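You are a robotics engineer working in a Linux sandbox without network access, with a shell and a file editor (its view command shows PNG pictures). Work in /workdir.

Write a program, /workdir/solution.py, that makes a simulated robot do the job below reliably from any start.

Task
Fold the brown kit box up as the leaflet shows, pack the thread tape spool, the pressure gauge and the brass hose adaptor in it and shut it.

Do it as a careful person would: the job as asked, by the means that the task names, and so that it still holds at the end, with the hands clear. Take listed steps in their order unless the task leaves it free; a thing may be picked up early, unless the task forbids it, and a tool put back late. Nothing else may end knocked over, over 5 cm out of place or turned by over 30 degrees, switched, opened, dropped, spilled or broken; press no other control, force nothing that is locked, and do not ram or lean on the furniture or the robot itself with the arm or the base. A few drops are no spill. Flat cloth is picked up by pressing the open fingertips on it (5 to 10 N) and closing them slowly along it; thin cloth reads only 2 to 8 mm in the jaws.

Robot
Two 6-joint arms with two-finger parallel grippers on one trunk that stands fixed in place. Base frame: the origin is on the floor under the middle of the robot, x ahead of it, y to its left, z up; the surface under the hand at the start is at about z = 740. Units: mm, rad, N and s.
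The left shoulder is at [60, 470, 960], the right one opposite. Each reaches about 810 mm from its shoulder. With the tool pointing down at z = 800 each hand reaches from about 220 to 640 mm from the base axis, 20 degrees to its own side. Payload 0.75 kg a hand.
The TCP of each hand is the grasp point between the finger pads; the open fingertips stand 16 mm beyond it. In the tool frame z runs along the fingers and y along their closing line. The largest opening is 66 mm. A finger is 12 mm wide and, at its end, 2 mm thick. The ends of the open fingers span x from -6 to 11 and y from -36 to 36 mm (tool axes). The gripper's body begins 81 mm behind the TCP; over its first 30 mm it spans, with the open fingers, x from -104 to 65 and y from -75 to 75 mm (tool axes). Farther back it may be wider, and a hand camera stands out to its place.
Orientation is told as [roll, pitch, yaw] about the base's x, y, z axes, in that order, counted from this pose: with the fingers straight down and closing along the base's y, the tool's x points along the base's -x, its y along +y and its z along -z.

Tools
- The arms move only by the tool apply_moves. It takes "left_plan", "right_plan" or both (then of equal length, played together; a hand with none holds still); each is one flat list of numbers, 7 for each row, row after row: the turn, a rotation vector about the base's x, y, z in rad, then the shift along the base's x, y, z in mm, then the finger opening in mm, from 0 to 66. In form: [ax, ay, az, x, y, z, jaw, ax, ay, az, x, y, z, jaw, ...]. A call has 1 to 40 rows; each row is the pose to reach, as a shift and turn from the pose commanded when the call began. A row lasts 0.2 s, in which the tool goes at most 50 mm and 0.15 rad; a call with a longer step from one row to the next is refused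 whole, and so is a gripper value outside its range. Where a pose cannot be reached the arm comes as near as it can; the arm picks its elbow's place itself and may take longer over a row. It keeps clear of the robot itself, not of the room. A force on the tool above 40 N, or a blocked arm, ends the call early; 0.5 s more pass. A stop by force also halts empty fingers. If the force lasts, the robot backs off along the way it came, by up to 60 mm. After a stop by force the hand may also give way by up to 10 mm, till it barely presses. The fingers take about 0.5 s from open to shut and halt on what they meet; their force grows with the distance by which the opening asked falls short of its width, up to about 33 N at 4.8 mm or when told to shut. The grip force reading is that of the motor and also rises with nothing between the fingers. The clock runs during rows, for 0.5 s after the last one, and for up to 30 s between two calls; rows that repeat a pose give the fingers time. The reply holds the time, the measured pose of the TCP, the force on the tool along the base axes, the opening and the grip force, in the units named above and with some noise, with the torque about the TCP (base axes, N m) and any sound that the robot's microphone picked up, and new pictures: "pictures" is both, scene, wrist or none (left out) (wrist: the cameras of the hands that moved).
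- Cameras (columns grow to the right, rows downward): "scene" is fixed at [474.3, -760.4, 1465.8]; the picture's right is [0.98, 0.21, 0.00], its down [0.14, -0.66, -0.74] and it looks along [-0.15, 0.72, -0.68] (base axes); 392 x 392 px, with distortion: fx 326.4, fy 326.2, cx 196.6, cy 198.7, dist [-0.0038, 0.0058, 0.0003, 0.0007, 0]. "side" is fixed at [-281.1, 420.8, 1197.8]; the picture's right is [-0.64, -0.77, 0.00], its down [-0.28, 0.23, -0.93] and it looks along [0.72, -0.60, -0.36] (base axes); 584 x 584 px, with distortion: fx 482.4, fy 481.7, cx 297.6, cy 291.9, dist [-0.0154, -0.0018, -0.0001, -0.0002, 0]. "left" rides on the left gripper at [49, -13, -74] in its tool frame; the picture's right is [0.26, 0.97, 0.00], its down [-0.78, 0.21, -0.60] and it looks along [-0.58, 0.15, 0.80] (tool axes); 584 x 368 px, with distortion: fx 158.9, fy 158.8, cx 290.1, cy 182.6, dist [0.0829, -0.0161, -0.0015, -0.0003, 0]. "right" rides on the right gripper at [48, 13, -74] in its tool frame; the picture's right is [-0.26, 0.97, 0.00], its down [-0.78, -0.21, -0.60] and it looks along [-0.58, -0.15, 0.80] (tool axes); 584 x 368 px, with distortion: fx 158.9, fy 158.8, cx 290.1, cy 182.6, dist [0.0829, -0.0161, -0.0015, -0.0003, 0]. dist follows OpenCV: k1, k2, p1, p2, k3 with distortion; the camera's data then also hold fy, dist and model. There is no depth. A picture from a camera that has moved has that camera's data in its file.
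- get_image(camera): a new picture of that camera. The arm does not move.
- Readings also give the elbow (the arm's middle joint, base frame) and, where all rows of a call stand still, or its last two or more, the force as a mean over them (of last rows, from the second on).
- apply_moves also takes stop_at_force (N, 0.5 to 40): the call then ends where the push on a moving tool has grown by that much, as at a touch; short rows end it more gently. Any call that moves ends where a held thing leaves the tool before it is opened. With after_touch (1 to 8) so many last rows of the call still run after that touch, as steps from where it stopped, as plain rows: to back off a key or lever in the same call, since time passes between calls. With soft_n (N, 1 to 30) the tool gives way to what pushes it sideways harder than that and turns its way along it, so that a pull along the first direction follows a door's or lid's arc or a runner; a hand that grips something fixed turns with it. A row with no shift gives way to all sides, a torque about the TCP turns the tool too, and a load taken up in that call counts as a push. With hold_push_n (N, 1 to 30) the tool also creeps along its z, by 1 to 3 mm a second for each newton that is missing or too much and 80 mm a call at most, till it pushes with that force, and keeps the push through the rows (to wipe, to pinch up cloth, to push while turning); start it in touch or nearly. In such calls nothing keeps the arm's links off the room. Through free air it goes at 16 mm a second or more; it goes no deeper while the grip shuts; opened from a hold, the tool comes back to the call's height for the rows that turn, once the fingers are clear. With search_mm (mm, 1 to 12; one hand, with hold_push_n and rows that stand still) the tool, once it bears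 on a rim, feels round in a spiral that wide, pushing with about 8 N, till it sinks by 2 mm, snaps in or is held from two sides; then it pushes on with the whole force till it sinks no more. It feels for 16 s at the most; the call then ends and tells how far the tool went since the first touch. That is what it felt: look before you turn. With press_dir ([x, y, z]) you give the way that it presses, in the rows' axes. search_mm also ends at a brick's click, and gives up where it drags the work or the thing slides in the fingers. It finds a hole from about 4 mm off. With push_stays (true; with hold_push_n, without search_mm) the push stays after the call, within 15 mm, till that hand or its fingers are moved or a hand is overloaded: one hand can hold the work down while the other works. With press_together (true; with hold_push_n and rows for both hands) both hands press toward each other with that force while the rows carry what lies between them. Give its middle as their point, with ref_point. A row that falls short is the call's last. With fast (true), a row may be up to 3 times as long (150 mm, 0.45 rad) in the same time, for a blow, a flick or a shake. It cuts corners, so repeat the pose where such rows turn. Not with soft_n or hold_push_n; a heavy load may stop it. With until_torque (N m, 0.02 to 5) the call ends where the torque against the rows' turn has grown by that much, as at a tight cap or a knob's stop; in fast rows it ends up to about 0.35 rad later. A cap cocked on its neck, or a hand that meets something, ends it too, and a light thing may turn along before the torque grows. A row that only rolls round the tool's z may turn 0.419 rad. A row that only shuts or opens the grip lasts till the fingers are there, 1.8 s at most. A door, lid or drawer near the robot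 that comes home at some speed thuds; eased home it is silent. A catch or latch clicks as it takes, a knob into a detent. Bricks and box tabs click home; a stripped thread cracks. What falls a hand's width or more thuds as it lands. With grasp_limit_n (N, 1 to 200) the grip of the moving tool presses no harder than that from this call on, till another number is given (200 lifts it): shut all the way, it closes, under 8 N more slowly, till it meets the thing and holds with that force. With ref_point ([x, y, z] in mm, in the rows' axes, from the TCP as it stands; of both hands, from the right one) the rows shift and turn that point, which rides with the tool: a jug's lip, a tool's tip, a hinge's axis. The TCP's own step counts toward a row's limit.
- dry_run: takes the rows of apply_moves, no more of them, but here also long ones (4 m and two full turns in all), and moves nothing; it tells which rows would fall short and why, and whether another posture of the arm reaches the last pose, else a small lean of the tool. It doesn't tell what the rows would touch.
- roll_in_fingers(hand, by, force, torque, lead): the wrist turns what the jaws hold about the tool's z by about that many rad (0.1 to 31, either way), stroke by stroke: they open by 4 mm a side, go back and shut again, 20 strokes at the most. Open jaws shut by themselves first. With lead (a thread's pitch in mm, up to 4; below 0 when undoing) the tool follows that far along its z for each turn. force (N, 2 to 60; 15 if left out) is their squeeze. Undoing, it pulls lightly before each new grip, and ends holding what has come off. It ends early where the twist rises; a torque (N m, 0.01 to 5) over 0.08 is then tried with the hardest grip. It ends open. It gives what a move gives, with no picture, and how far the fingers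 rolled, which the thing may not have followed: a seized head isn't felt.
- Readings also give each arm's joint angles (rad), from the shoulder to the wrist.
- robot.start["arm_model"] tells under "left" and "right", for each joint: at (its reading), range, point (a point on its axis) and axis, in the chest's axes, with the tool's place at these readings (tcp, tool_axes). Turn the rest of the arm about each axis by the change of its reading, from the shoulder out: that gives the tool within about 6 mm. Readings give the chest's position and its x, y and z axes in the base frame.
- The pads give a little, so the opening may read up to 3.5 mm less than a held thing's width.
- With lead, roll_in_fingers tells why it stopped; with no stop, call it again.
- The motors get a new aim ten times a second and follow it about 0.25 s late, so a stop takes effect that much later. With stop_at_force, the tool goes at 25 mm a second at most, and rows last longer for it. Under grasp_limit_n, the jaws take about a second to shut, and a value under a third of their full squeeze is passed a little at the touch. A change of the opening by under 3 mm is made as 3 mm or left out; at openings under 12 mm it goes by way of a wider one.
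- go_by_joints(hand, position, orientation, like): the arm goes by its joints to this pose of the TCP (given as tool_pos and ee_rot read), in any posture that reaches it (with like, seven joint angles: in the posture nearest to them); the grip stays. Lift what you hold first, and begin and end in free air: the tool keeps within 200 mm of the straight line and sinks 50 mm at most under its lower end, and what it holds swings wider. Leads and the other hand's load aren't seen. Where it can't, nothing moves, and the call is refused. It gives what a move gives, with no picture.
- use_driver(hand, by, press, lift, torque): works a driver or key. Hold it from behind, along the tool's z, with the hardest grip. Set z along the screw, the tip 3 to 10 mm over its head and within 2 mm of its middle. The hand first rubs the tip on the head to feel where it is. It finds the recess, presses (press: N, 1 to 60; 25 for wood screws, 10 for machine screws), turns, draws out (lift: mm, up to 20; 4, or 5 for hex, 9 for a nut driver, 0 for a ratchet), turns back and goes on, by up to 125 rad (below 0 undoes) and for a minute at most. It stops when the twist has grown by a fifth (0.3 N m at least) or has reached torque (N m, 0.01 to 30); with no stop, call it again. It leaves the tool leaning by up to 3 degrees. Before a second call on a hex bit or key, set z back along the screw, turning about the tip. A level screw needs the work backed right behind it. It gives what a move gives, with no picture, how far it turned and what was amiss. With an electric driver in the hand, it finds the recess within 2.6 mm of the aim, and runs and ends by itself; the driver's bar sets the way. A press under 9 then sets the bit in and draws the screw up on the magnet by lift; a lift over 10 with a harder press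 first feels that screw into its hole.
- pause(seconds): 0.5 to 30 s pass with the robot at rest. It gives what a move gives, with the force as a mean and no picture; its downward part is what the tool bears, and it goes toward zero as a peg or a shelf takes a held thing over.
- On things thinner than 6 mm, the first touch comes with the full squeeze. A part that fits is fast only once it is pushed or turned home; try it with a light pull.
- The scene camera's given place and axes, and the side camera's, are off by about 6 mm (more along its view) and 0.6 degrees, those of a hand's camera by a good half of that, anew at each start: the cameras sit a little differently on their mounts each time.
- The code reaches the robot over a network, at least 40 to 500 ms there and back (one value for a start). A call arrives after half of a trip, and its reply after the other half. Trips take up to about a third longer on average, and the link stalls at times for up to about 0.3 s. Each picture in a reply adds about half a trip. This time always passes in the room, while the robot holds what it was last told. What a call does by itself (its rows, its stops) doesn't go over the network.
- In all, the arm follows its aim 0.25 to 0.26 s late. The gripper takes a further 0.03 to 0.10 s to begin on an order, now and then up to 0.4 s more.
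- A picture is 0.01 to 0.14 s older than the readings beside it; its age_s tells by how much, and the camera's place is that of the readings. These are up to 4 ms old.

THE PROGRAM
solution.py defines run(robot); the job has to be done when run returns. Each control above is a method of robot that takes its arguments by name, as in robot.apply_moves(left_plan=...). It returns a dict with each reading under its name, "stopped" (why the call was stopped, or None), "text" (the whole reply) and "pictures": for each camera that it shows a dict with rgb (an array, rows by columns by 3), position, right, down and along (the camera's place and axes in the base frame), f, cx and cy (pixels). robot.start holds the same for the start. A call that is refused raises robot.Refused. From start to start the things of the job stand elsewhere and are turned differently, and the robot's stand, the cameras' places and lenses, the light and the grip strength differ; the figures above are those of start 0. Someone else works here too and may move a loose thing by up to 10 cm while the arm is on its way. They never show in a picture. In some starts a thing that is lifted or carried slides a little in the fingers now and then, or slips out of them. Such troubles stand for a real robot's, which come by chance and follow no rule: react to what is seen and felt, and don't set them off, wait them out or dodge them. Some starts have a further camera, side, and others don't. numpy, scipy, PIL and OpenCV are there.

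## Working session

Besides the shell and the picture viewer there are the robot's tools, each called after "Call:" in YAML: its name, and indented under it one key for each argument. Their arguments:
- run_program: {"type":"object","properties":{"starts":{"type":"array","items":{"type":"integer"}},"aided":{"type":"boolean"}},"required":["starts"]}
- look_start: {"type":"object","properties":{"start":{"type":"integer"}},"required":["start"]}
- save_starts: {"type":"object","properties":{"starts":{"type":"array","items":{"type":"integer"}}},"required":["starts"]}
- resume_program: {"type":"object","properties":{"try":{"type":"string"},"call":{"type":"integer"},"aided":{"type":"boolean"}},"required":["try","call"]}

Start 0 reads:
time_s: 0.0
left_tool_pos: [287.6, 27.5, 1048.2]
left_ee_rot: [0.021, 0.009, -0.005]
left_force: [-0.4, -0.4, 0.5]
left_ft_torque: [-0.03, 0.02, 0.0]
left_opening: 66.0
left_finger_force: 0.1
left_joint angles: [1.096, 0.557, 0.0, 0.798, 0.0, 1.81, 1.091]
left_elbow: [155.9, 284.0, 1182.9]
right_tool_pos: [423.5, -346.8, 1075.3]
right_ee_rot: [-0.005, 0.017, 0.002]
right_force: [0.9, -0.4, 0.9]
right_ft_torque: [0.01, -0.01, -0.01]
right_opening: 66.0
right_finger_force: 0.0
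right_joint angles: [0.326, 0.098, 0.0, 1.4, 0.002, 1.663, 0.323]
right_elbow: [144.0, -442.2, 1252.9]
chest position: [0.2, 0.1, 959.9]
chest axes: [[1.0, 0.0, 0.0], [0.0, 1.0, 0.0], [0.0, 0.0, 1.0]]
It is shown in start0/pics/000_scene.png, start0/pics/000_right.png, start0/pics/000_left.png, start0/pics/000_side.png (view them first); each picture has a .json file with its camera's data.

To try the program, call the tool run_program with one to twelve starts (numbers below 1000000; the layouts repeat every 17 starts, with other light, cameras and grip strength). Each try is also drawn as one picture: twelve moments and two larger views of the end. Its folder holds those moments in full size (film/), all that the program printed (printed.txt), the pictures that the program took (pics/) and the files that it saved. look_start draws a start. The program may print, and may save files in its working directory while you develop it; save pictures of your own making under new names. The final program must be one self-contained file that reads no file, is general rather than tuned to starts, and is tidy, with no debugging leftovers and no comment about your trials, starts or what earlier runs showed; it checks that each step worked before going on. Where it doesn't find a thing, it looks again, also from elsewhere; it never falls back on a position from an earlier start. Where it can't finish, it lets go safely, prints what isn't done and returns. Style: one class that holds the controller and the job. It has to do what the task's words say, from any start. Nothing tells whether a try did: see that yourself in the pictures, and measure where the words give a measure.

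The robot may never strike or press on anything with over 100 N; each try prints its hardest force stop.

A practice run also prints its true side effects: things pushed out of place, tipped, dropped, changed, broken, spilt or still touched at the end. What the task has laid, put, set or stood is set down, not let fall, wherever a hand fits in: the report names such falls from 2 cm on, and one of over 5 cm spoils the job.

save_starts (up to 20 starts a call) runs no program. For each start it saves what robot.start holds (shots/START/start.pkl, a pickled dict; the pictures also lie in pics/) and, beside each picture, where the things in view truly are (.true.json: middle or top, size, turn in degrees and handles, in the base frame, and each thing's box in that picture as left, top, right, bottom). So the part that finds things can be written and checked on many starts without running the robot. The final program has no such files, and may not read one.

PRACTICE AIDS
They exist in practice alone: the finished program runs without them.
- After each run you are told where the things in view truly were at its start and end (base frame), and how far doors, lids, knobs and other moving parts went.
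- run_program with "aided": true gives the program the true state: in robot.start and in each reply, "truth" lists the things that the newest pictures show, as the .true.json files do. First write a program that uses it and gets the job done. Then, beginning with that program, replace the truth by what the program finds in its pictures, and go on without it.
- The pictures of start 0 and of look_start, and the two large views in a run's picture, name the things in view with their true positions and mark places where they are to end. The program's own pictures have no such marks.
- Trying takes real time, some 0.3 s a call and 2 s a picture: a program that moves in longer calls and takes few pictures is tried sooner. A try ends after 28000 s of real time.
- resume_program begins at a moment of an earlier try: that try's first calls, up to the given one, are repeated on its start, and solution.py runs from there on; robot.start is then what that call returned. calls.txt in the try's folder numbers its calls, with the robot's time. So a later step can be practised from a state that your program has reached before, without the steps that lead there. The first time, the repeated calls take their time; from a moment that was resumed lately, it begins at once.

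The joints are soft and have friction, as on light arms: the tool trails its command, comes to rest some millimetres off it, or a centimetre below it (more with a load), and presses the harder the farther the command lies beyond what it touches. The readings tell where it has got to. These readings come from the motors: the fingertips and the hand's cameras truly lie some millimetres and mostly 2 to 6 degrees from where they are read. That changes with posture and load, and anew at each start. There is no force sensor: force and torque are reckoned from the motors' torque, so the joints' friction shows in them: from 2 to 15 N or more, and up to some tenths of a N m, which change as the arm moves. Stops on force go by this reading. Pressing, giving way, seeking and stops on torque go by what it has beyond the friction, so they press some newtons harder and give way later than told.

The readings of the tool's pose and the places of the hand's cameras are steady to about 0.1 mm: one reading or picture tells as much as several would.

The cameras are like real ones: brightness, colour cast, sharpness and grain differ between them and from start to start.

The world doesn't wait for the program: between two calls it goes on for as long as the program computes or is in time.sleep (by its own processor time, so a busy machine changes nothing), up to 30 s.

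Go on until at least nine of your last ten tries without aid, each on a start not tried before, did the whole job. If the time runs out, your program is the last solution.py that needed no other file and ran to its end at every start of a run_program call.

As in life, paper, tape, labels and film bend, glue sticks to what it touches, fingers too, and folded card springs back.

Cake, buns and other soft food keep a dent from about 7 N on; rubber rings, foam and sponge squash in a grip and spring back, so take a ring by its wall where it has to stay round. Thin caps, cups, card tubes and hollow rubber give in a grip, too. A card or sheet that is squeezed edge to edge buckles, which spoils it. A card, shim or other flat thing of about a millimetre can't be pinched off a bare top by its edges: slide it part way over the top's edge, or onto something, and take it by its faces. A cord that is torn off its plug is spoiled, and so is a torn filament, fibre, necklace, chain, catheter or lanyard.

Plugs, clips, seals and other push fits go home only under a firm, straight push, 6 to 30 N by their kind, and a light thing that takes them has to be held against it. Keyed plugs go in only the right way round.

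```bash
cd /workdir; ls -laR . | head -50; cat start0/pics/*.json; nproc; free -g; python3 -c "import cv2, scipy, numpy, sys; print(cv2.__version__, scipy.__version__, numpy.__version__, sys.version)"; pip list 2>/dev/null
```

```text
.:
total 16
drwxr-xr-x  4 agent agent 4096 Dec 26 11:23 .
drwxr-xr-x 22 root  root  4096 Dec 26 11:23 ..
drwxr-xr-x  2 agent agent 4096 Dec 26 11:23 pics
drwxr-xr-x  3 agent agent 4096 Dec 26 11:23 start0

./pics:
total 8
drwxr-xr-x 2 agent agent 4096 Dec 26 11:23 .
drwxr-xr-x 4 agent agent 4096 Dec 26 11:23 ..

./start0:
total 12
drwxr-xr-x 3 agent agent 4096 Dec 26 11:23 .
drwxr-xr-x 4 agent agent 4096 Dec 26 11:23 ..
drwxr-xr-x 2 agent agent 4096 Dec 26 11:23 pics

./start0/pics:
total 1348
drwxr-xr-x 2 agent agent   4096 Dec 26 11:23 .
drwxr-xr-x 3 agent agent   4096 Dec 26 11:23 ..
-rw-r--r-- 1 agent agent    272 Jan  1  1970 000_left.json
-rw-r--r-- 1 agent agent 323864 Jan  1  1970 000_left.png
-rw-r--r-- 1 agent agent    279 Jan  1  1970 000_right.json
-rw-r--r-- 1 agent agent 301300 Jan  1  1970 000_right.png
-rw-r--r-- 1 agent agent    273 Jan  1  1970 000_scene.json
-rw-r--r-- 1 agent agent 251486 Jan  1  1970 000_scene.png
-rw-r--r-- 1 agent agent    279 Jan  1  1970 000_side.json
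-rw-r--r-- 1 agent agent 468099 Jan  1  1970 000_side.png
{"position": [240.0, 13.5, 1122.0], "right": [-0.2505, 0.9679, 0.021], "down": [0.7824, 0.1896, 0.5932], "along": [0.5702, 0.165, -0.8048], "f": 158.9, "cx": 290.1, "cy": 182.6, "fy": 158.8, "dist": [0.0829, -0.0161, -0.0015, -0.0003, 0], "model": "radial", "age_s": 0.04}{"position": [375.6, -334.2, 1149.9], "right": [0.2537, 0.9672, -0.0102], "down": [0.7867, -0.2003, 0.5839], "along": [0.5627, -0.1562, -0.8118], "f": 158.9, "cx": 290.1, "cy": 182.6, "fy": 158.8, "dist": [0.0829, -0.0161, -0.0015, -0.0003, 0], "model": "radial", "age_s": 0.015}{"position": [474.3, -760.4, 1465.8], "right": [0.9787, 0.2051, 0.0], "down": [0.1388, -0.6623, -0.7363], "along": [-0.151, 0.7206, -0.6767], "f": 326.4, "cx": 196.6, "cy": 198.7, "fy": 326.2, "dist": [-0.0038, 0.0058, 0.0003, 0.0007, 0], "model": "radial", "age_s": 0.088}{"position": [-281.1, 420.8, 1197.8], "right": [-0.6396, -0.7687, 0.0], "down": [-0.2779, 0.2313, -0.9323], "along": [0.7167, -0.5964, -0.3616], "f": 482.4, "cx": 297.6, "cy": 291.9, "fy": 481.7, "dist": [-0.0154, -0.0018, -0.0001, -0.0002, 0], "model": "radial", "age_s": 0.079}2
               total        used        free      shared  buff/cache   available
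Mem:               3           0           3           0           0           3
Swap:              0           0           0
4.12.0 1.16.1 2.3.5 3.13.15 (main, Aug  5 2026, 12:25:43) [GCC 15.3.0]
```

View /workdir/start0/pics/000_scene.png

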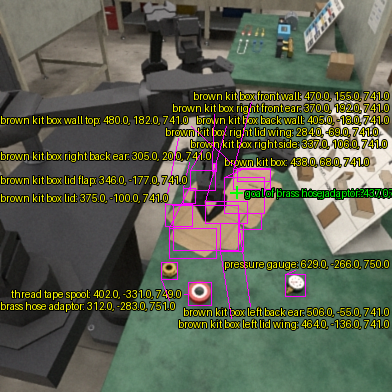

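View /workdir/start0/pics/000_side.png

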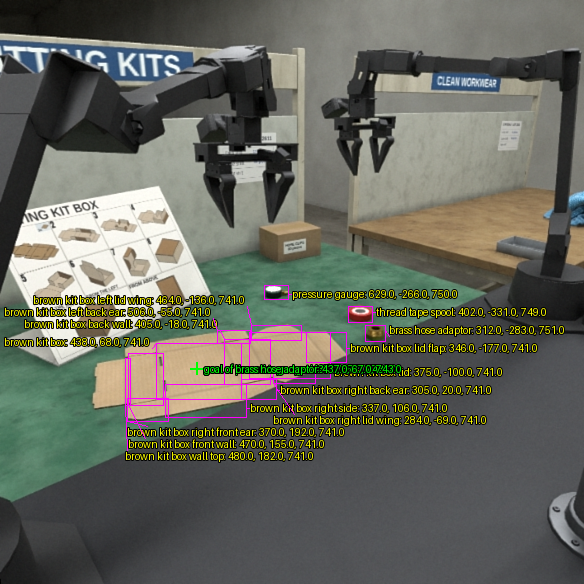

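View /workdir/start0/pics/000_left.png

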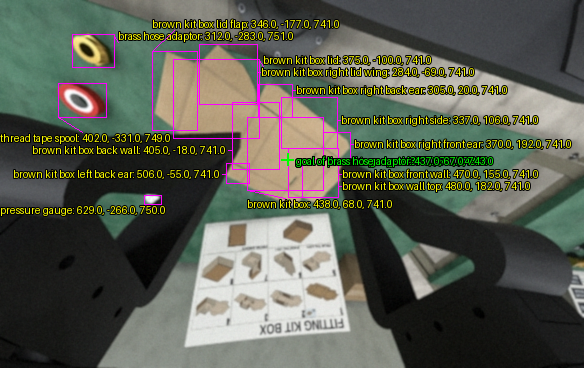

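View /workdir/start0/pics/000_right.png

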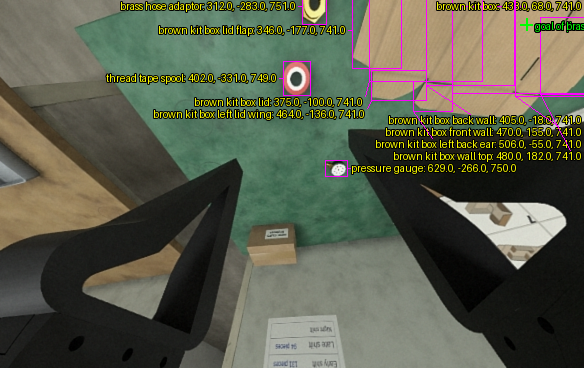

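Call:
save_starts:
  starts: [0,1,2,3,4,5,6,7,8,9,10,11,12,13,14,15,16]

```text
shots/0: start.pkl, pics/000_scene.true.json, pics/000_right.true.json, pics/000_left.true.json, pics/000_side.true.json
shots/1: start.pkl, pics/000_scene.true.json, pics/000_right.true.json, pics/000_left.true.json, pics/000_side.true.json
shots/2: start.pkl, pics/000_scene.true.json, pics/000_right.true.json, pics/000_left.true.json, pics/000_side.true.json
shots/3: start.pkl, pics/000_scene.true.json, pics/000_right.true.json, pics/000_left.true.json, pics/000_side.true.json
shots/4: start.pkl, pics/000_scene.true.json, pics/000_right.true.json, pics/000_left.true.json, pics/000_side.true.json
shots/5: start.pkl, pics/000_scene.true.json, pics/000_right.true.json, pics/000_left.true.json, pics/000_side.true.json
shots/6: start.pkl, pics/000_scene.true.json, pics/000_right.true.json, pics/000_left.true.json, pics/000_side.true.json
shots/7: start.pkl, pics/000_scene.true.json, pics/000_right.true.json, pics/000_left.true.json, pics/000_side.true.json
shots/8: start.pkl, pics/000_scene.true.json, pics/000_right.true.json, pics/000_left.true.json, pics/000_side.true.json
shots/9: start.pkl, pics/000_scene.true.json, pics/000_right.true.json, pics/000_left.true.json, pics/000_side.true.json
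shots/10: start.pkl, pics/000_scene.true.json, pics/000_right.true.json, pics/000_left.true.json, pics/000_side.true.json
shots/11: start.pkl, pics/000_scene.true.json, pics/000_right.true.json, pics/000_left.true.json, pics/000_side.true.json
shots/12: start.pkl, pics/000_scene.true.json, pics/000_right.true.json, pics/000_left.true.json, pics/000_side.true.json
shots/13: start.pkl, pics/000_scene.true.json, pics/000_right.true.json, pics/000_left.true.json, pics/000_side.true.json
shots/14: start.pkl, pics/000_scene.true.json, pics/000_right.true.json, pics/000_left.true.json, pics/000_side.true.json
shots/15: start.pkl, pics/000_scene.true.json, pics/000_right.true.json, pics/000_left.true.json, pics/000_side.true.json
shots/16: start.pkl, pics/000_scene.true.json, pics/000_right.true.json, pics/000_left.true.json, pics/000_side.true.json
```

```bash
cd /workdir; ls shots/0 shots/0/pics; cat shots/0/pics/000_scene.true.json; echo; cat shots/0/pics/000_left.true.json; echo; python3 -c "
import pickle
s=pickle.load(open('shots/0/start.pkl','rb'))
for k,v in s.items():
    if k=='pictures':
        for c,p in v.items(): print(c,{a:(b.shape if hasattr(b,'shape') else b) for a,b in p.items()})
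    else: print(k,':',v)
"
```

```text
shots/0:
pics
start.pkl

shots/0/pics:
000_left.json
000_left.png
000_left.true.json
000_right.json
000_right.png
000_right.true.json
000_scene.json
000_scene.png
000_scene.true.json
000_side.json
000_side.png
000_side.true.json
{"time_s": 0.0, "things": [{"name": "brown kit box", "centre": [438.0, 68.0, 741.0], "size": [163.0, 133.0, 3.0], "yaw": 159.0, "tilt": 0, "foot_top_z": [740.0, 743.0], "box": [224, 177, 264, 213]}, {"name": "thread tape spool", "centre": [402.0, -331.0, 749.0], "size": [54.0, 54.0, 18.0], "yaw": -169.0, "tilt": 0, "foot_top_z": [740.0, 757.0], "box": [188, 282, 211, 305]}, {"name": "brown kit box inside", "top": [437.0, 67.0, 743.0], "size": [136.0, 96.0], "yaw": 159.0}, {"name": "pressure gauge", "centre": [629.0, -266.0, 750.0], "size": [43.0, 59.0, 21.0], "yaw": -35.0, "tilt": 0, "foot_top_z": [740.0, 761.0], "box": [285, 274, 305, 296]}, {"name": "brass hose adaptor", "centre": [312.0, -283.0, 751.0], "size": [36.0, 42.0, 22.0], "yaw": 146.0, "tilt": 0, "foot_top_z": [740.0, 761.0], "box": [161, 262, 177, 279]}, {"name": "brown kit box right back ear", "centre": [305.0, 20.0, 741.0], "handles": [[302.0, -2.0, 741.0]], "moves": "turns", "axis": [-0.94, 0.35, 0.0], "pivot": [315.0, 47.0, 741.0], "now": 0.0, "shut_open": [90.0, 0.0], "box": [183, 188, 195, 203]}, {"name": "brown kit box right side", "centre": [337.0, 106.0, 741.0], "moves": "turns", "axis": [0.35, 0.94, 0.0], "pivot": [362.0, 97.0, 741.0], "now": -0.0, "shut_open": [90.0, 0.0], "box": [190, 170, 215, 190]}, {"name": "brown kit box right lid wing", "centre": [284.0, -69.0, 741.0], "handles": [[265.0, -74.0, 741.0]], "moves": "turns", "axis": [0.35, 0.94, 0.0], "pivot": [303.0, -73.0, 741.0], "now": 0.0, "shut_open": [90.0, 0.0], "box": [165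, 204, 192, 226]}, {"name": "brown kit box back wall", "centre": [405.0, -18.0, 741.0], "moves": "turns", "axis": [-0.94, 0.35, 0.0], "pivot": [414.0, 6.0, 741.0], "now": -0.0, "shut_open": [90.0, 0.0], "box": [205, 201, 247, 223]}, {"name": "brown kit box lid", "centre": [375.0, -100.0, 741.0], "moves": "turns", "axis": [-0.94, 0.35, 0.0], "pivot": [397.0, -42.0, 741.0], "now": -0.0, "shut_open": [90.0, 0.0], "box": [173, 205, 238, 250]}, {"name": "brown kit box right front ear", "centre": [370.0, 192.0, 741.0], "handles": [[382.0, 212.0, 741.0]], "moves": "turns", "axis": [0.94, -0.35, 0.0], "pivot": [359.0, 165.0, 741.0], "now": -0.0, "shut_open": [90.0, 0.0], "box": [212, 163, 216, 171]}, {"name": "brown kit box front wall", "centre": [470.0, 155.0, 741.0], "moves": "turns", "axis": [0.94, -0.35, 0.0], "pivot": [461.0, 131.0, 741.0], "now": -0.0, "shut_open": [90.0, 0.0], "box": [233, 169, 270, 189]}, {"name": "brown kit box lid flap", "centre": [346.0, -177.0, 741.0], "handles": [[341.0, -190.0, 741.0]], "moves": "turns", "axis": [-0.94, 0.35, 0.0], "pivot": [353.0, -157.0, 741.0], "now": 0.0, "shut_open": [90.0, 0.0], "box": [169, 228, 216, 258]}, {"name": "brown kit box left back ear", "centre": [506.0, -55.0, 741.0], "handles": [[489.0, -72.0, 741.0]], "moves": "turns", "axis": [-0.94, 0.35, 0.0], "pivot": [517.0, -29.0, 741.0], "now": 0.0, "shut_open": [90.0, 0.0], "box": [239, 213, 261, 229]}, {"name": "brown kit box wall top", "centre": [480.0, 182.0, 741.0], "moves": "turns", "axis": [0.94, -0.35, 0.0], "pivot": [479.0, 178.0, 741.0], "now": -0.0, "shut_open": [90.0, 0.0], "box": [237, 168, 270, 181]}, {"name": "brown kit box left lid wing", "centre": [464.0, -136.0, 741.0], "handles": [[474.0, -153.0, 741.0]], "moves": "turns", "axis": [-0.35, -0.94, 0.0], "pivot":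 [447.0, -127.0, 741.0], "now": 0.0, "shut_open": [90.0, 0.0], "box": [220, 223, 243, 251]}]}
{"time_s": 0.0, "things": [{"name": "brown kit box", "centre": [438.0, 68.0, 741.0], "size": [163.0, 133.0, 3.0], "yaw": 159.0, "tilt": 0, "foot_top_z": [740.0, 743.0], "box": [247, 117, 323, 190]}, {"name": "thread tape spool", "centre": [402.0, -331.0, 749.0], "size": [54.0, 54.0, 18.0], "yaw": -169.0, "tilt": 0, "foot_top_z": [740.0, 757.0], "box": [58, 83, 106, 117]}, {"name": "brown kit box inside", "top": [437.0, 67.0, 743.0], "size": [136.0, 96.0], "yaw": 159.0}, {"name": "pressure gauge", "centre": [629.0, -266.0, 750.0], "size": [43.0, 59.0, 21.0], "yaw": -35.0, "tilt": 0, "foot_top_z": [740.0, 761.0], "box": [144, 195, 161, 204]}, {"name": "brass hose adaptor", "centre": [312.0, -283.0, 751.0], "size": [36.0, 42.0, 22.0], "yaw": 146.0, "tilt": 0, "foot_top_z": [740.0, 761.0], "box": [72, 34, 114, 67]}, {"name": "brown kit box right back ear", "centre": [305.0, 20.0, 741.0], "handles": [[302.0, -2.0, 741.0]], "moves": "turns", "axis": [-0.94, 0.35, 0.0], "pivot": [315.0, 47.0, 741.0], "now": 0.0, "shut_open": [90.0, 0.0], "box": [258, 84, 292, 117]}, {"name": "brown kit box right side", "centre": [337.0, 106.0, 741.0], "moves": "turns", "axis": [0.35, 0.94, 0.0], "pivot": [362.0, 97.0, 741.0], "now": -0.0, "shut_open": [90.0, 0.0], "box": [281, 97, 337, 148]}, {"name": "brown kit box right lid wing", "centre": [284.0, -69.0, 741.0], "handles": [[265.0, -74.0, 741.0]], "moves": "turns", "axis": [0.35, 0.94, 0.0], "pivot": [303.0, -73.0, 741.0], "now": 0.0, "shut_open": [90.0, 0.0], "box": [199, 44, 257, 104]}, {"name": "brown kit box back wall", "centre": [405.0, -18.0, 741.0], "moves": "turns", "axis": [-0.94, 0.35, 0.0], "pivot": [414.0, 6.0, 741.0], "now": -0.0, "shut_open":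 [90.0, 0.0], "box": [232, 102, 279, 169]}, {"name": "brown kit box lid", "centre": [375.0, -100.0, 741.0], "moves": "turns", "axis": [-0.94, 0.35, 0.0], "pivot": [397.0, -42.0, 741.0], "now": -0.0, "shut_open": [90.0, 0.0], "box": [173, 59, 259, 138]}, {"name": "brown kit box right front ear", "centre": [370.0, 192.0, 741.0], "handles": [[382.0, 212.0, 741.0]], "moves": "turns", "axis": [0.94, -0.35, 0.0], "pivot": [359.0, 165.0, 741.0], "now": -0.0, "shut_open": [90.0, 0.0], "box": [323, 132, 350, 158]}, {"name": "brown kit box front wall", "centre": [470.0, 155.0, 741.0], "moves": "turns", "axis": [0.94, -0.35, 0.0], "pivot": [461.0, 131.0, 741.0], "now": -0.0, "shut_open": [90.0, 0.0], "box": [288, 148, 338, 197]}, {"name": "brown kit box lid flap", "centre": [346.0, -177.0, 741.0], "handles": [[341.0, -190.0, 741.0]], "moves": "turns", "axis": [-0.94, 0.35, 0.0], "pivot": [353.0, -157.0, 741.0], "now": 0.0, "shut_open": [90.0, 0.0], "box": [152, 51, 197, 130]}, {"name": "brown kit box left back ear", "centre": [506.0, -55.0, 741.0], "handles": [[489.0, -72.0, 741.0]], "moves": "turns", "axis": [-0.94, 0.35, 0.0], "pivot": [517.0, -29.0, 741.0], "now": 0.0, "shut_open": [90.0, 0.0], "box": [226, 163, 249, 183]}, {"name": "brown kit box wall top", "centre": [480.0, 182.0, 741.0], "moves": "turns", "axis": [0.94, -0.35, 0.0], "pivot": [479.0, 178.0, 741.0], "now": -0.0, "shut_open": [90.0, 0.0], "box": [302, 159, 338, 197]}, {"name": "brown kit box left lid wing", "centre": [464.0, -136.0, 741.0], "handles": [[474.0, -153.0, 741.0]], "moves": "turns", "axis": [-0.35, -0.94, 0.0], "pivot": [447.0, -127.0, 741.0], "now": 0.0, "shut_open": [90.0, 0.0]}]}
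stopped : None
text : time_s: 0.0
left_tool_pos: [287.6, 27.5, 1048.2]
left_ee_rot: [0.021, 0.009, -0.005]
left_force: [-0.4, -0.4, 0.5]
left_ft_torque: [-0.03, 0.02, 0.0]
left_opening: 66.0
left_finger_force: 0.1
left_joint angles: [1.096, 0.557, 0.0, 0.798, 0.0, 1.81, 1.091]
left_elbow: [155.9, 284.0, 1182.9]
right_tool_pos: [423.5, -346.8, 1075.3]
right_ee_rot: [-0.005, 0.017, 0.002]
right_force: [0.9, -0.4, 0.9]
right_ft_torque: [0.01, -0.01, -0.01]
right_opening: 66.0
right_finger_force: 0.0
right_joint angles: [0.326, 0.098, 0.0, 1.4, 0.002, 1.663, 0.323]
right_elbow: [144.0, -442.2, 1252.9]
chest position: [0.2, 0.1, 959.9]
chest axes: [[1.0, 0.0, 0.0], [0.0, 1.0, 0.0], [0.0, 0.0, 1.0]]
time_s : 0.0
left_tool_pos : [287.6, 27.5, 1048.2]
left_ee_rot : [0.021, 0.009, -0.005]
left_force : [-0.4, -0.4, 0.5]
left_ft_torque : [-0.03, 0.02, 0.0]
left_opening : 66.0
left_finger_force : 0.1
left_joint angles : [1.096, 0.557, 0.0, 0.798, 0.0, 1.81, 1.091]
left_elbow : [155.9, 284.0, 1182.9]
right_tool_pos : [423.5, -346.8, 1075.3]
right_ee_rot : [-0.005, 0.017, 0.002]
right_force : [0.9, -0.4, 0.9]
right_ft_torque : [0.01, -0.01, -0.01]
right_opening : 66.0
right_finger_force : 0.0
right_joint angles : [0.326, 0.098, 0.0, 1.4, 0.002, 1.663, 0.323]
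right_elbow : [144.0, -442.2, 1252.9]
chest position : [0.2, 0.1, 959.9]
chest axes : [[1.0, 0.0, 0.0], [0.0, 1.0, 0.0], [0.0, 0.0, 1.0]]
scene {'position': (3,), 'right': (3,), 'down': (3,), 'along': (3,), 'f': 326.4, 'cx': 196.6, 'cy': 198.7, 'fy': 326.2, 'dist': (5,), 'model': 'radial', 'age_s': 0.088, 'rgb': (392, 392, 3)}
right {'position': (3,), 'right': (3,), 'down': (3,), 'along': (3,), 'f': 158.9, 'cx': 290.1, 'cy': 182.6, 'fy': 158.8, 'dist': (5,), 'model': 'radial', 'age_s': 0.015, 'rgb': (368, 584, 3)}
left {'position': (3,), 'right': (3,), 'down': (3,), 'along': (3,), 'f': 158.9, 'cx': 290.1, 'cy': 182.6, 'fy': 158.8, 'dist': (5,), 'model': 'radial', 'age_s': 0.04, 'rgb': (368, 584, 3)}
side {'position': (3,), 'right': (3,), 'down': (3,), 'along': (3,), 'f': 482.4, 'cx': 297.6, 'cy': 291.9, 'fy': 481.7, 'dist': (5,), 'model': 'radial', 'age_s': 0.079, 'rgb': (584, 584, 3)}
arm_model : {'left': {'at': [1.09607, 0.55641, 0.0, 0.79762, -0.00052, 1.81043, 1.09013], 'range': [[-3.05433, 3.05433], [-1.81514, 1.22173], [0.0, 0.0], [0.03491, 3.10669], [-3.05433, 3.05433], [-1.8326, 2.19911], [-3.05433, 3.05433]], 'point': [[60.0, 470.0, -48.1], [60.0, 470.0, 0.0], [60.0, 470.0, 0.0], [155.5, 284.1, 223.3], [244.8, 110.4, 266.3], [289.5, 23.6, 287.9], [288.4, 25.7, 183.1]], 'axis': [[0.0, 0.0, -1.0], [0.8894, 0.4571, 0.0], [0.0, 0.0, 0.0], [0.8894, 0.4571, 0.0], [-0.4464, 0.8686, -0.2151], [0.8893, 0.4572, 0.0005], [0.01, -0.0205, 0.9997]], 'slides': [False, False, False, False, False, False, False], 'tcp': [287.6, 27.6, 88.2], 'tool_axes': [[-0.9999, 0.0049, 0.0093], [0.0051, 0.9998, 0.0204], [-0.0092, 0.0205, -0.9997]]}, 'right': {'at': [0.32585, 0.09704, 0.0, 1.40045, 0.00157, 1.66295, 0.32271], 'range': [[-3.05433, 3.05433], [-1.81514, 1.22173], [0.0, 0.0], [0.03491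, 3.10669], [-3.05433, 3.05433], [-1.8326, 2.19911], [-3.05433, 3.05433]], 'point': [[60.0, -470.0, -48.0], [60.0, -470.0, 0.0], [60.0, -470.0, 0.0], [143.7, -441.7, 292.8], [332.7, -377.8, 307.5], [427.1, -345.9, 314.8], [425.2, -346.4, 210.1]], 'axis': [[0.0, 0.0, 1.0], [-0.3202, 0.9474, 0.0], [0.0, 0.0, 0.0], [-0.3202, 0.9474, 0.0], [0.9448, 0.3193, 0.0732], [-0.3203, 0.9473, 0.0016], [-0.0184, -0.0045, -0.9998]], 'slides': [False, False, False, False, False, False, False], 'tcp': [423.5, -346.8, 115.1], 'tool_axes': [[-0.9998, -0.0025, 0.0176], [-0.0026, 1.0, -0.0045], [-0.0176, -0.0045, -0.9998]]}}
```

```bash
cd /workdir; mkdir -p v; cat > tools.py <<'E'
import pickle, json, numpy as np, cv2, glob
def load(s): return pickle.load(open(f'/workdir/shots/{s}/start.pkl','rb'))
def truth(s):
    d={}
    for f in glob.glob(f'/workdir/shots/{s}/pics/*.true.json'):
        for t in json.load(open(f))['things']: d[t['name']]=t
    return d
def save(n,rgb): cv2.imwrite(f'/workdir/v/{n}.png', np.ascontiguousarray(rgb[...,::-1]))
E
python3 -c "
from tools import *
for s in range(17):
    t=truth(s); st=load(s)
    b=t['brown kit box']
    print(s,b['centre'],b['size'],b['yaw'],t['brown kit box inside']['size'],[ (n[:6],t[n]['centre'],t[n]['size'],t[n]['yaw']) for n in t if not n.startswith('brown')], list(st['pictures']), st['left_tool_pos'], st['right_tool_pos'])
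ims=[load(s)['pictures']['scene']['rgb'] for s in range(16)]
save('a',np.vstack([np.hstack(ims[i*4:i*4+4]) for i in range(4)]))
"
```

```text
0 [438.0, 68.0, 741.0] [163.0, 133.0, 3.0] 159.0 [136.0, 96.0] [('thread', [402.0, -331.0, 749.0], [54.0, 54.0, 18.0], -169.0), ('pressu', [629.0, -266.0, 750.0], [43.0, 59.0, 21.0], -35.0), ('brass ', [312.0, -283.0, 751.0], [36.0, 42.0, 22.0], 146.0)] ['scene', 'right', 'left', 'side'] [287.6, 27.5, 1048.2] [423.5, -346.8, 1075.3]
1 [472.0, -32.0, 741.0] [163.0, 133.0, 3.0] 15.0 [136.0, 96.0] [('thread', [560.0, -259.0, 749.0], [54.0, 54.0, 18.0], 38.0), ('pressu', [325.0, -250.0, 750.0], [43.0, 59.0, 21.0], 152.0), ('brass ', [379.0, -329.0, 751.0], [36.0, 42.0, 22.0], -64.0)] ['scene', 'right', 'left', 'side'] [288.4, 1.1, 1050.6] [406.9, -323.0, 968.1]
2 [425.0, 62.0, 741.0] [163.0, 133.0, 3.0] 22.0 [136.0, 96.0] [('thread', [266.0, -309.0, 749.0], [54.0, 54.0, 18.0], 54.0), ('pressu', [513.0, -219.0, 750.0], [43.0, 59.0, 21.0], -68.0), ('brass ', [422.0, -228.0, 751.0], [36.0, 42.0, 22.0], -55.0)] ['scene', 'right', 'left', 'side'] [279.8, 75.5, 1059.7] [328.6, -259.1, 1033.7]
3 [322.0, 303.0, 741.0] [163.0, 133.0, 3.0] 63.0 [136.0, 96.0] [('thread', [540.0, 185.0, 749.0], [54.0, 54.0, 18.0], -106.0), ('pressu', [512.0, -57.0, 750.0], [43.0, 59.0, 21.0], 97.0), ('brass ', [324.0, -6.0, 751.0], [36.0, 42.0, 22.0], -124.0), ('leafle', [557.0, 517.0, 873.0], [420.0, 193.0, 265.0], -39.0)] ['scene', 'right', 'left', 'side'] [345.2, 342.2, 1015.4] [350.7, -8.9, 984.9]
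4 [445.0, 195.0, 741.0] [163.0, 133.0, 3.0] 25.0 [136.0, 96.0] [('thread', [495.0, -53.0, 749.0], [54.0, 54.0, 18.0], -102.0), ('pressu', [605.0, -101.0, 750.0], [43.0, 59.0, 21.0], 75.0), ('brass ', [407.0, -2.0, 751.0], [36.0, 42.0, 22.0], -58.0), ('leafle', [611.0, 444.0, 873.0], [420.0, 193.0, 265.0], -46.0)] ['scene', 'right', 'left', 'side'] [468.2, 310.8, 973.3] [273.1, -92.7, 1058.1]
5 [440.0, 10.0, 741.0] [163.0, 133.0, 3.0] 168.0 [136.0, 96.0] [('thread', [435.0, -365.0, 749.0], [54.0, 54.0, 18.0], 98.0), ('pressu', [541.0, -220.0, 750.0], [43.0, 59.0, 21.0], -115.0), ('brass ', [296.0, -342.0, 751.0], [36.0, 42.0, 22.0], 134.0)] ['scene', 'right', 'left', 'side'] [288.4, 21.3, 1062.3] [377.9, -368.3, 1075.6]
6 [317.0, 131.0, 741.0] [163.0, 133.0, 3.0] 38.0 [136.0, 96.0] [('thread', [591.0, -179.0, 749.0], [54.0, 54.0, 18.0], -64.0), ('pressu', [616.0, 59.0, 750.0], [43.0, 59.0, 21.0], -53.0), ('brass ', [503.0, -49.0, 751.0], [36.0, 42.0, 22.0], -75.0)] ['scene', 'right', 'left', 'side'] [372.2, 189.7, 1002.8] [326.7, -132.7, 983.6]
7 [473.0, 56.0, 741.0] [163.0, 133.0, 3.0] 154.0 [136.0, 96.0] [('thread', [403.0, -351.0, 749.0], [54.0, 54.0, 18.0], -36.0), ('pressu', [422.0, -438.0, 750.0], [43.0, 59.0, 21.0], -57.0), ('brass ', [276.0, -251.0, 751.0], [36.0, 42.0, 22.0], 147.0)] ['scene', 'right', 'left', 'side'] [349.6, 46.5, 994.1] [404.5, -410.8, 982.4]
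8 [356.0, 42.0, 741.0] [163.0, 133.0, 3.0] 26.0 [136.0, 96.0] [('thread', [441.0, -362.0, 749.0], [54.0, 54.0, 18.0], -32.0), ('pressu', [316.0, -227.0, 750.0], [43.0, 59.0, 21.0], 33.0), ('brass ', [482.0, -215.0, 751.0], [36.0, 42.0, 22.0], 161.0)] ['scene', 'right', 'left', 'side'] [282.7, 59.0, 1039.9] [394.1, -310.3, 997.7]
9 [432.0, 16.0, 741.0] [163.0, 133.0, 3.0] -5.0 [136.0, 96.0] [('thread', [454.0, -380.0, 749.0], [54.0, 54.0, 18.0], 156.0), ('pressu', [481.0, -247.0, 750.0], [43.0, 59.0, 21.0], -133.0), ('brass ', [342.0, -387.0, 751.0], [36.0, 42.0, 22.0], -171.0)] ['scene', 'right', 'left', 'side'] [287.9, 17.1, 1040.5] [392.3, -383.4, 970.2]
10 [372.0, 196.0, 741.0] [163.0, 133.0, 3.0] 26.0 [136.0, 96.0] [('thread', [608.0, 70.0, 749.0], [54.0, 54.0, 18.0], 41.0), ('pressu', [392.0, -10.0, 750.0], [43.0, 59.0, 21.0], 151.0), ('brass ', [536.0, -27.0, 751.0], [36.0, 42.0, 22.0], -169.0), ('leafle', [598.0, 411.0, 873.0], [420.0, 193.0, 265.0], -58.0)] ['scene', 'right', 'left', 'side'] [411.9, 318.2, 1059.3] [345.9, -60.8, 971.4]
11 [394.0, 116.0, 741.0] [163.0, 133.0, 3.0] 95.0 [136.0, 96.0] [('thread', [644.0, 130.0, 749.0], [54.0, 54.0, 18.0], -143.0), ('pressu', [606.0, -85.0, 750.0], [43.0, 59.0, 21.0], -92.0), ('brass ', [435.0, -68.0, 751.0], [36.0, 42.0, 22.0], -165.0)] ['scene', 'right', 'left', 'side'] [356.4, 218.5, 1003.8] [326.8, -133.8, 1034.1]
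12 [463.0, 96.0, 741.0] [163.0, 133.0, 3.0] -24.0 [136.0, 96.0] [('thread', [490.0, -212.0, 749.0], [54.0, 54.0, 18.0], 39.0), ('pressu', [590.0, -233.0, 750.0], [43.0, 59.0, 21.0], -97.0), ('brass ', [391.0, -206.0, 751.0], [36.0, 42.0, 22.0], 48.0)] ['scene', 'right', 'left', 'side'] [346.1, 68.6, 987.5] [375.4, -286.4, 1020.5]
13 [392.0, 307.0, 741.0] [163.0, 133.0, 3.0] 40.0 [136.0, 96.0] [('thread', [576.0, -120.0, 749.0], [54.0, 54.0, 18.0], 58.0), ('pressu', [588.0, 58.0, 750.0], [43.0, 59.0, 21.0], -18.0), ('brass ', [287.0, -8.0, 751.0], [36.0, 42.0, 22.0], -53.0), ('leafle', [652.0, 449.0, 873.0], [420.0, 193.0, 265.0], -47.0)] ['scene', 'right', 'left', 'side'] [412.4, 318.6, 1070.2] [285.7, -34.9, 1063.3]
14 [471.0, 42.0, 741.0] [163.0, 133.0, 3.0] 23.0 [136.0, 96.0] [('thread', [488.0, -285.0, 749.0], [54.0, 54.0, 18.0], 95.0), ('pressu', [323.0, -227.0, 750.0], [43.0, 59.0, 21.0], 61.0), ('brass ', [413.0, -236.0, 751.0], [36.0, 42.0, 22.0], -122.0)] ['scene', 'right', 'left', 'side'] [287.3, 6.8, 942.6] [369.8, -320.2, 1013.0]
15 [427.0, -18.0, 741.0] [163.0, 133.0, 3.0] 40.0 [136.0, 96.0] [('thread', [587.0, -231.0, 749.0], [54.0, 54.0, 18.0], -88.0), ('pressu', [256.0, -244.0, 750.0], [43.0, 59.0, 21.0], 160.0), ('brass ', [465.0, -306.0, 751.0], [36.0, 42.0, 22.0], 10.0)] ['scene', 'right', 'left', 'side'] [350.7, 33.5, 976.5] [344.7, -307.3, 982.7]
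16 [368.0, 129.0, 741.0] [163.0, 133.0, 3.0] 5.0 [136.0, 96.0] [('thread', [422.0, -295.0, 749.0], [54.0, 54.0, 18.0], 153.0), ('pressu', [330.0, -232.0, 750.0], [43.0, 59.0, 21.0], -83.0), ('brass ', [226.0, -224.0, 751.0], [36.0, 42.0, 22.0], -155.0)] ['scene', 'right', 'left', 'side'] [348.6, 54.2, 1023.1] [389.8, -249.0, 988.8]
```

View /workdir/v/a.png

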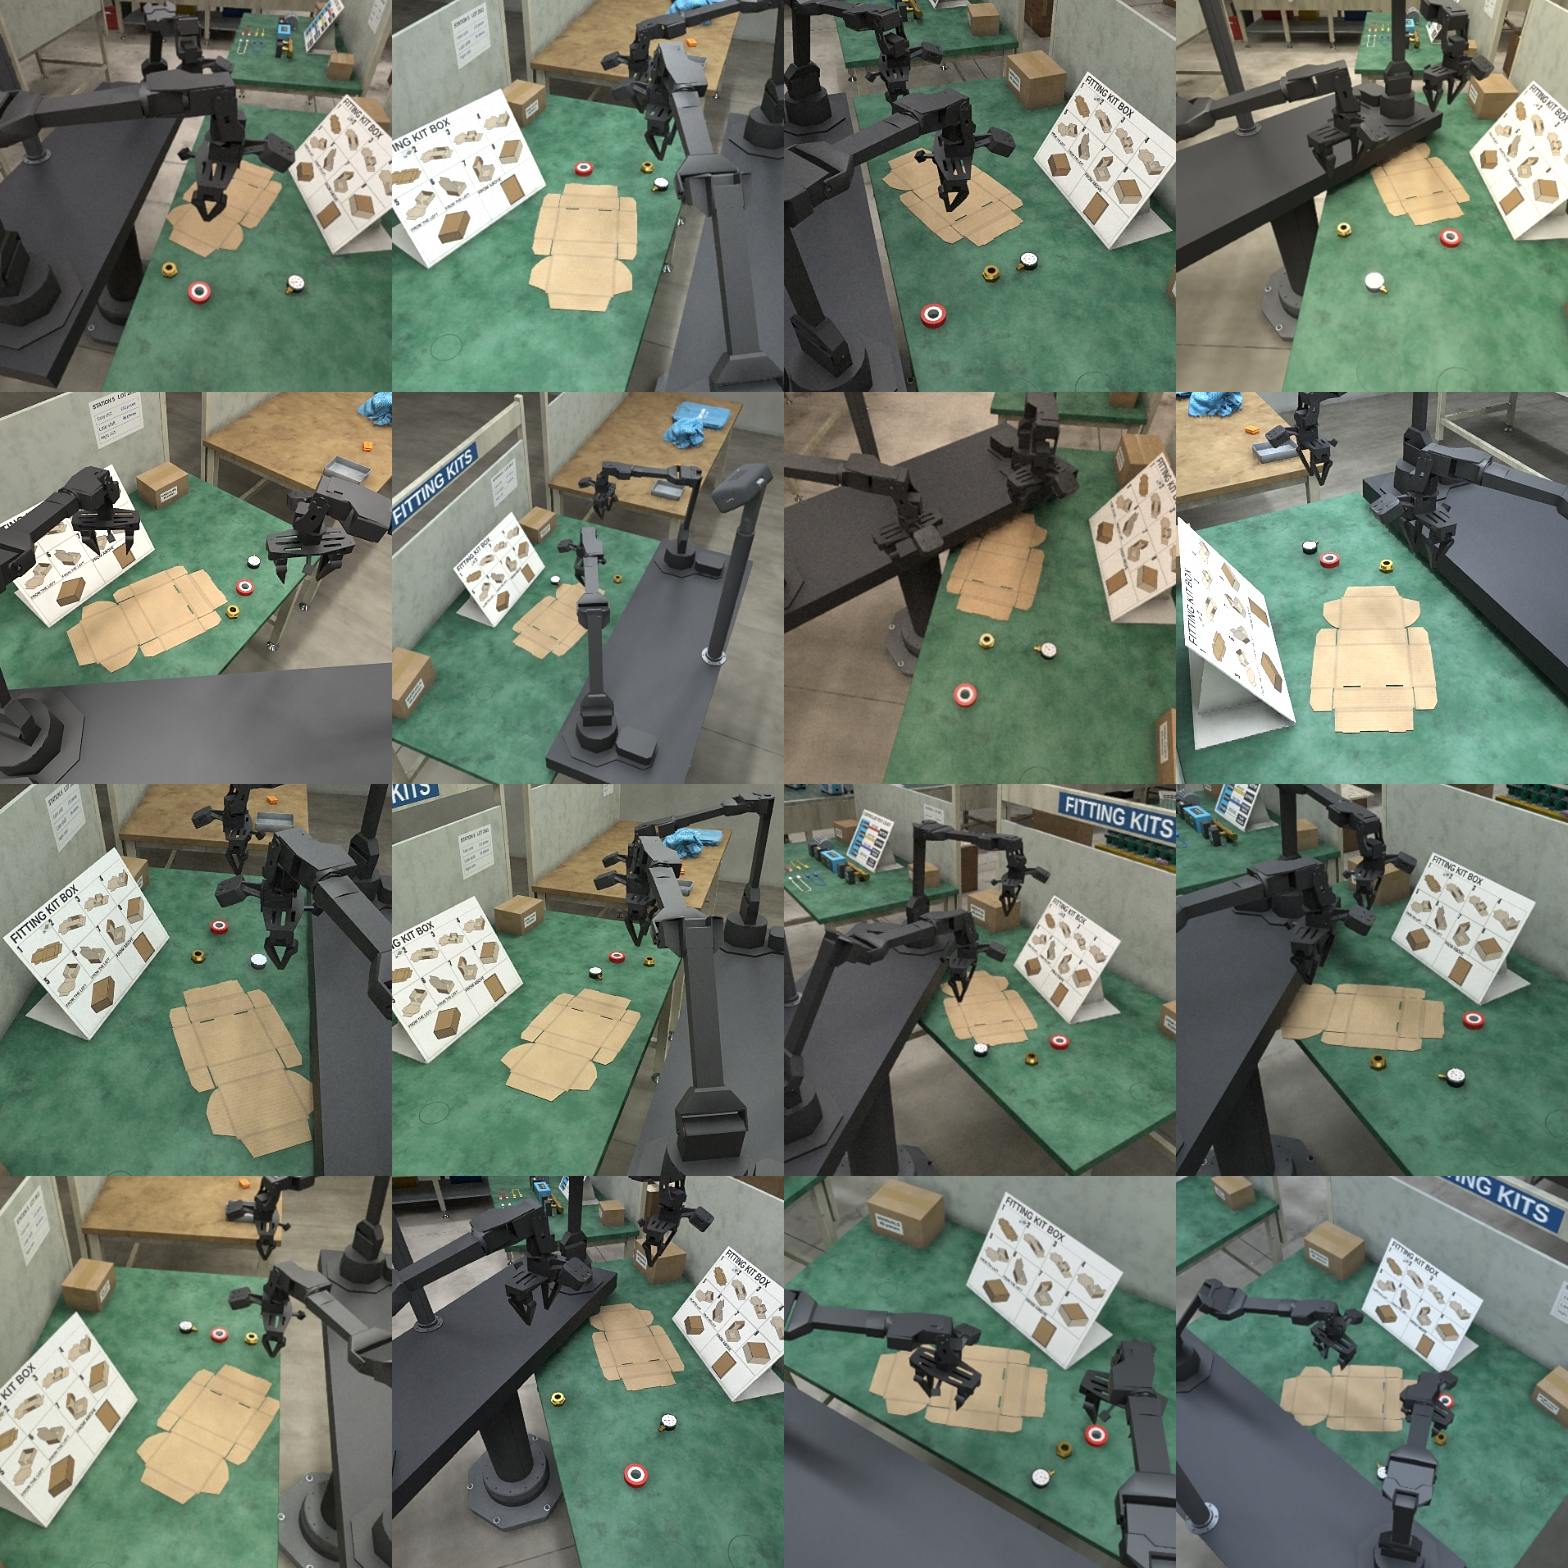

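```bash
cd /workdir; python3 -c "
from tools import *
ims=[load(s)['pictures']['side']['rgb'] for s in range(17)]
save('a',np.vstack([np.hstack(ims[i*3:i*3+3]) for i in range(3)]))
save('b',np.vstack([np.hstack((ims+ims)[9+i*3:9+i*3+3]) for i in range(3)]))
"
```

```text
(no output)
```

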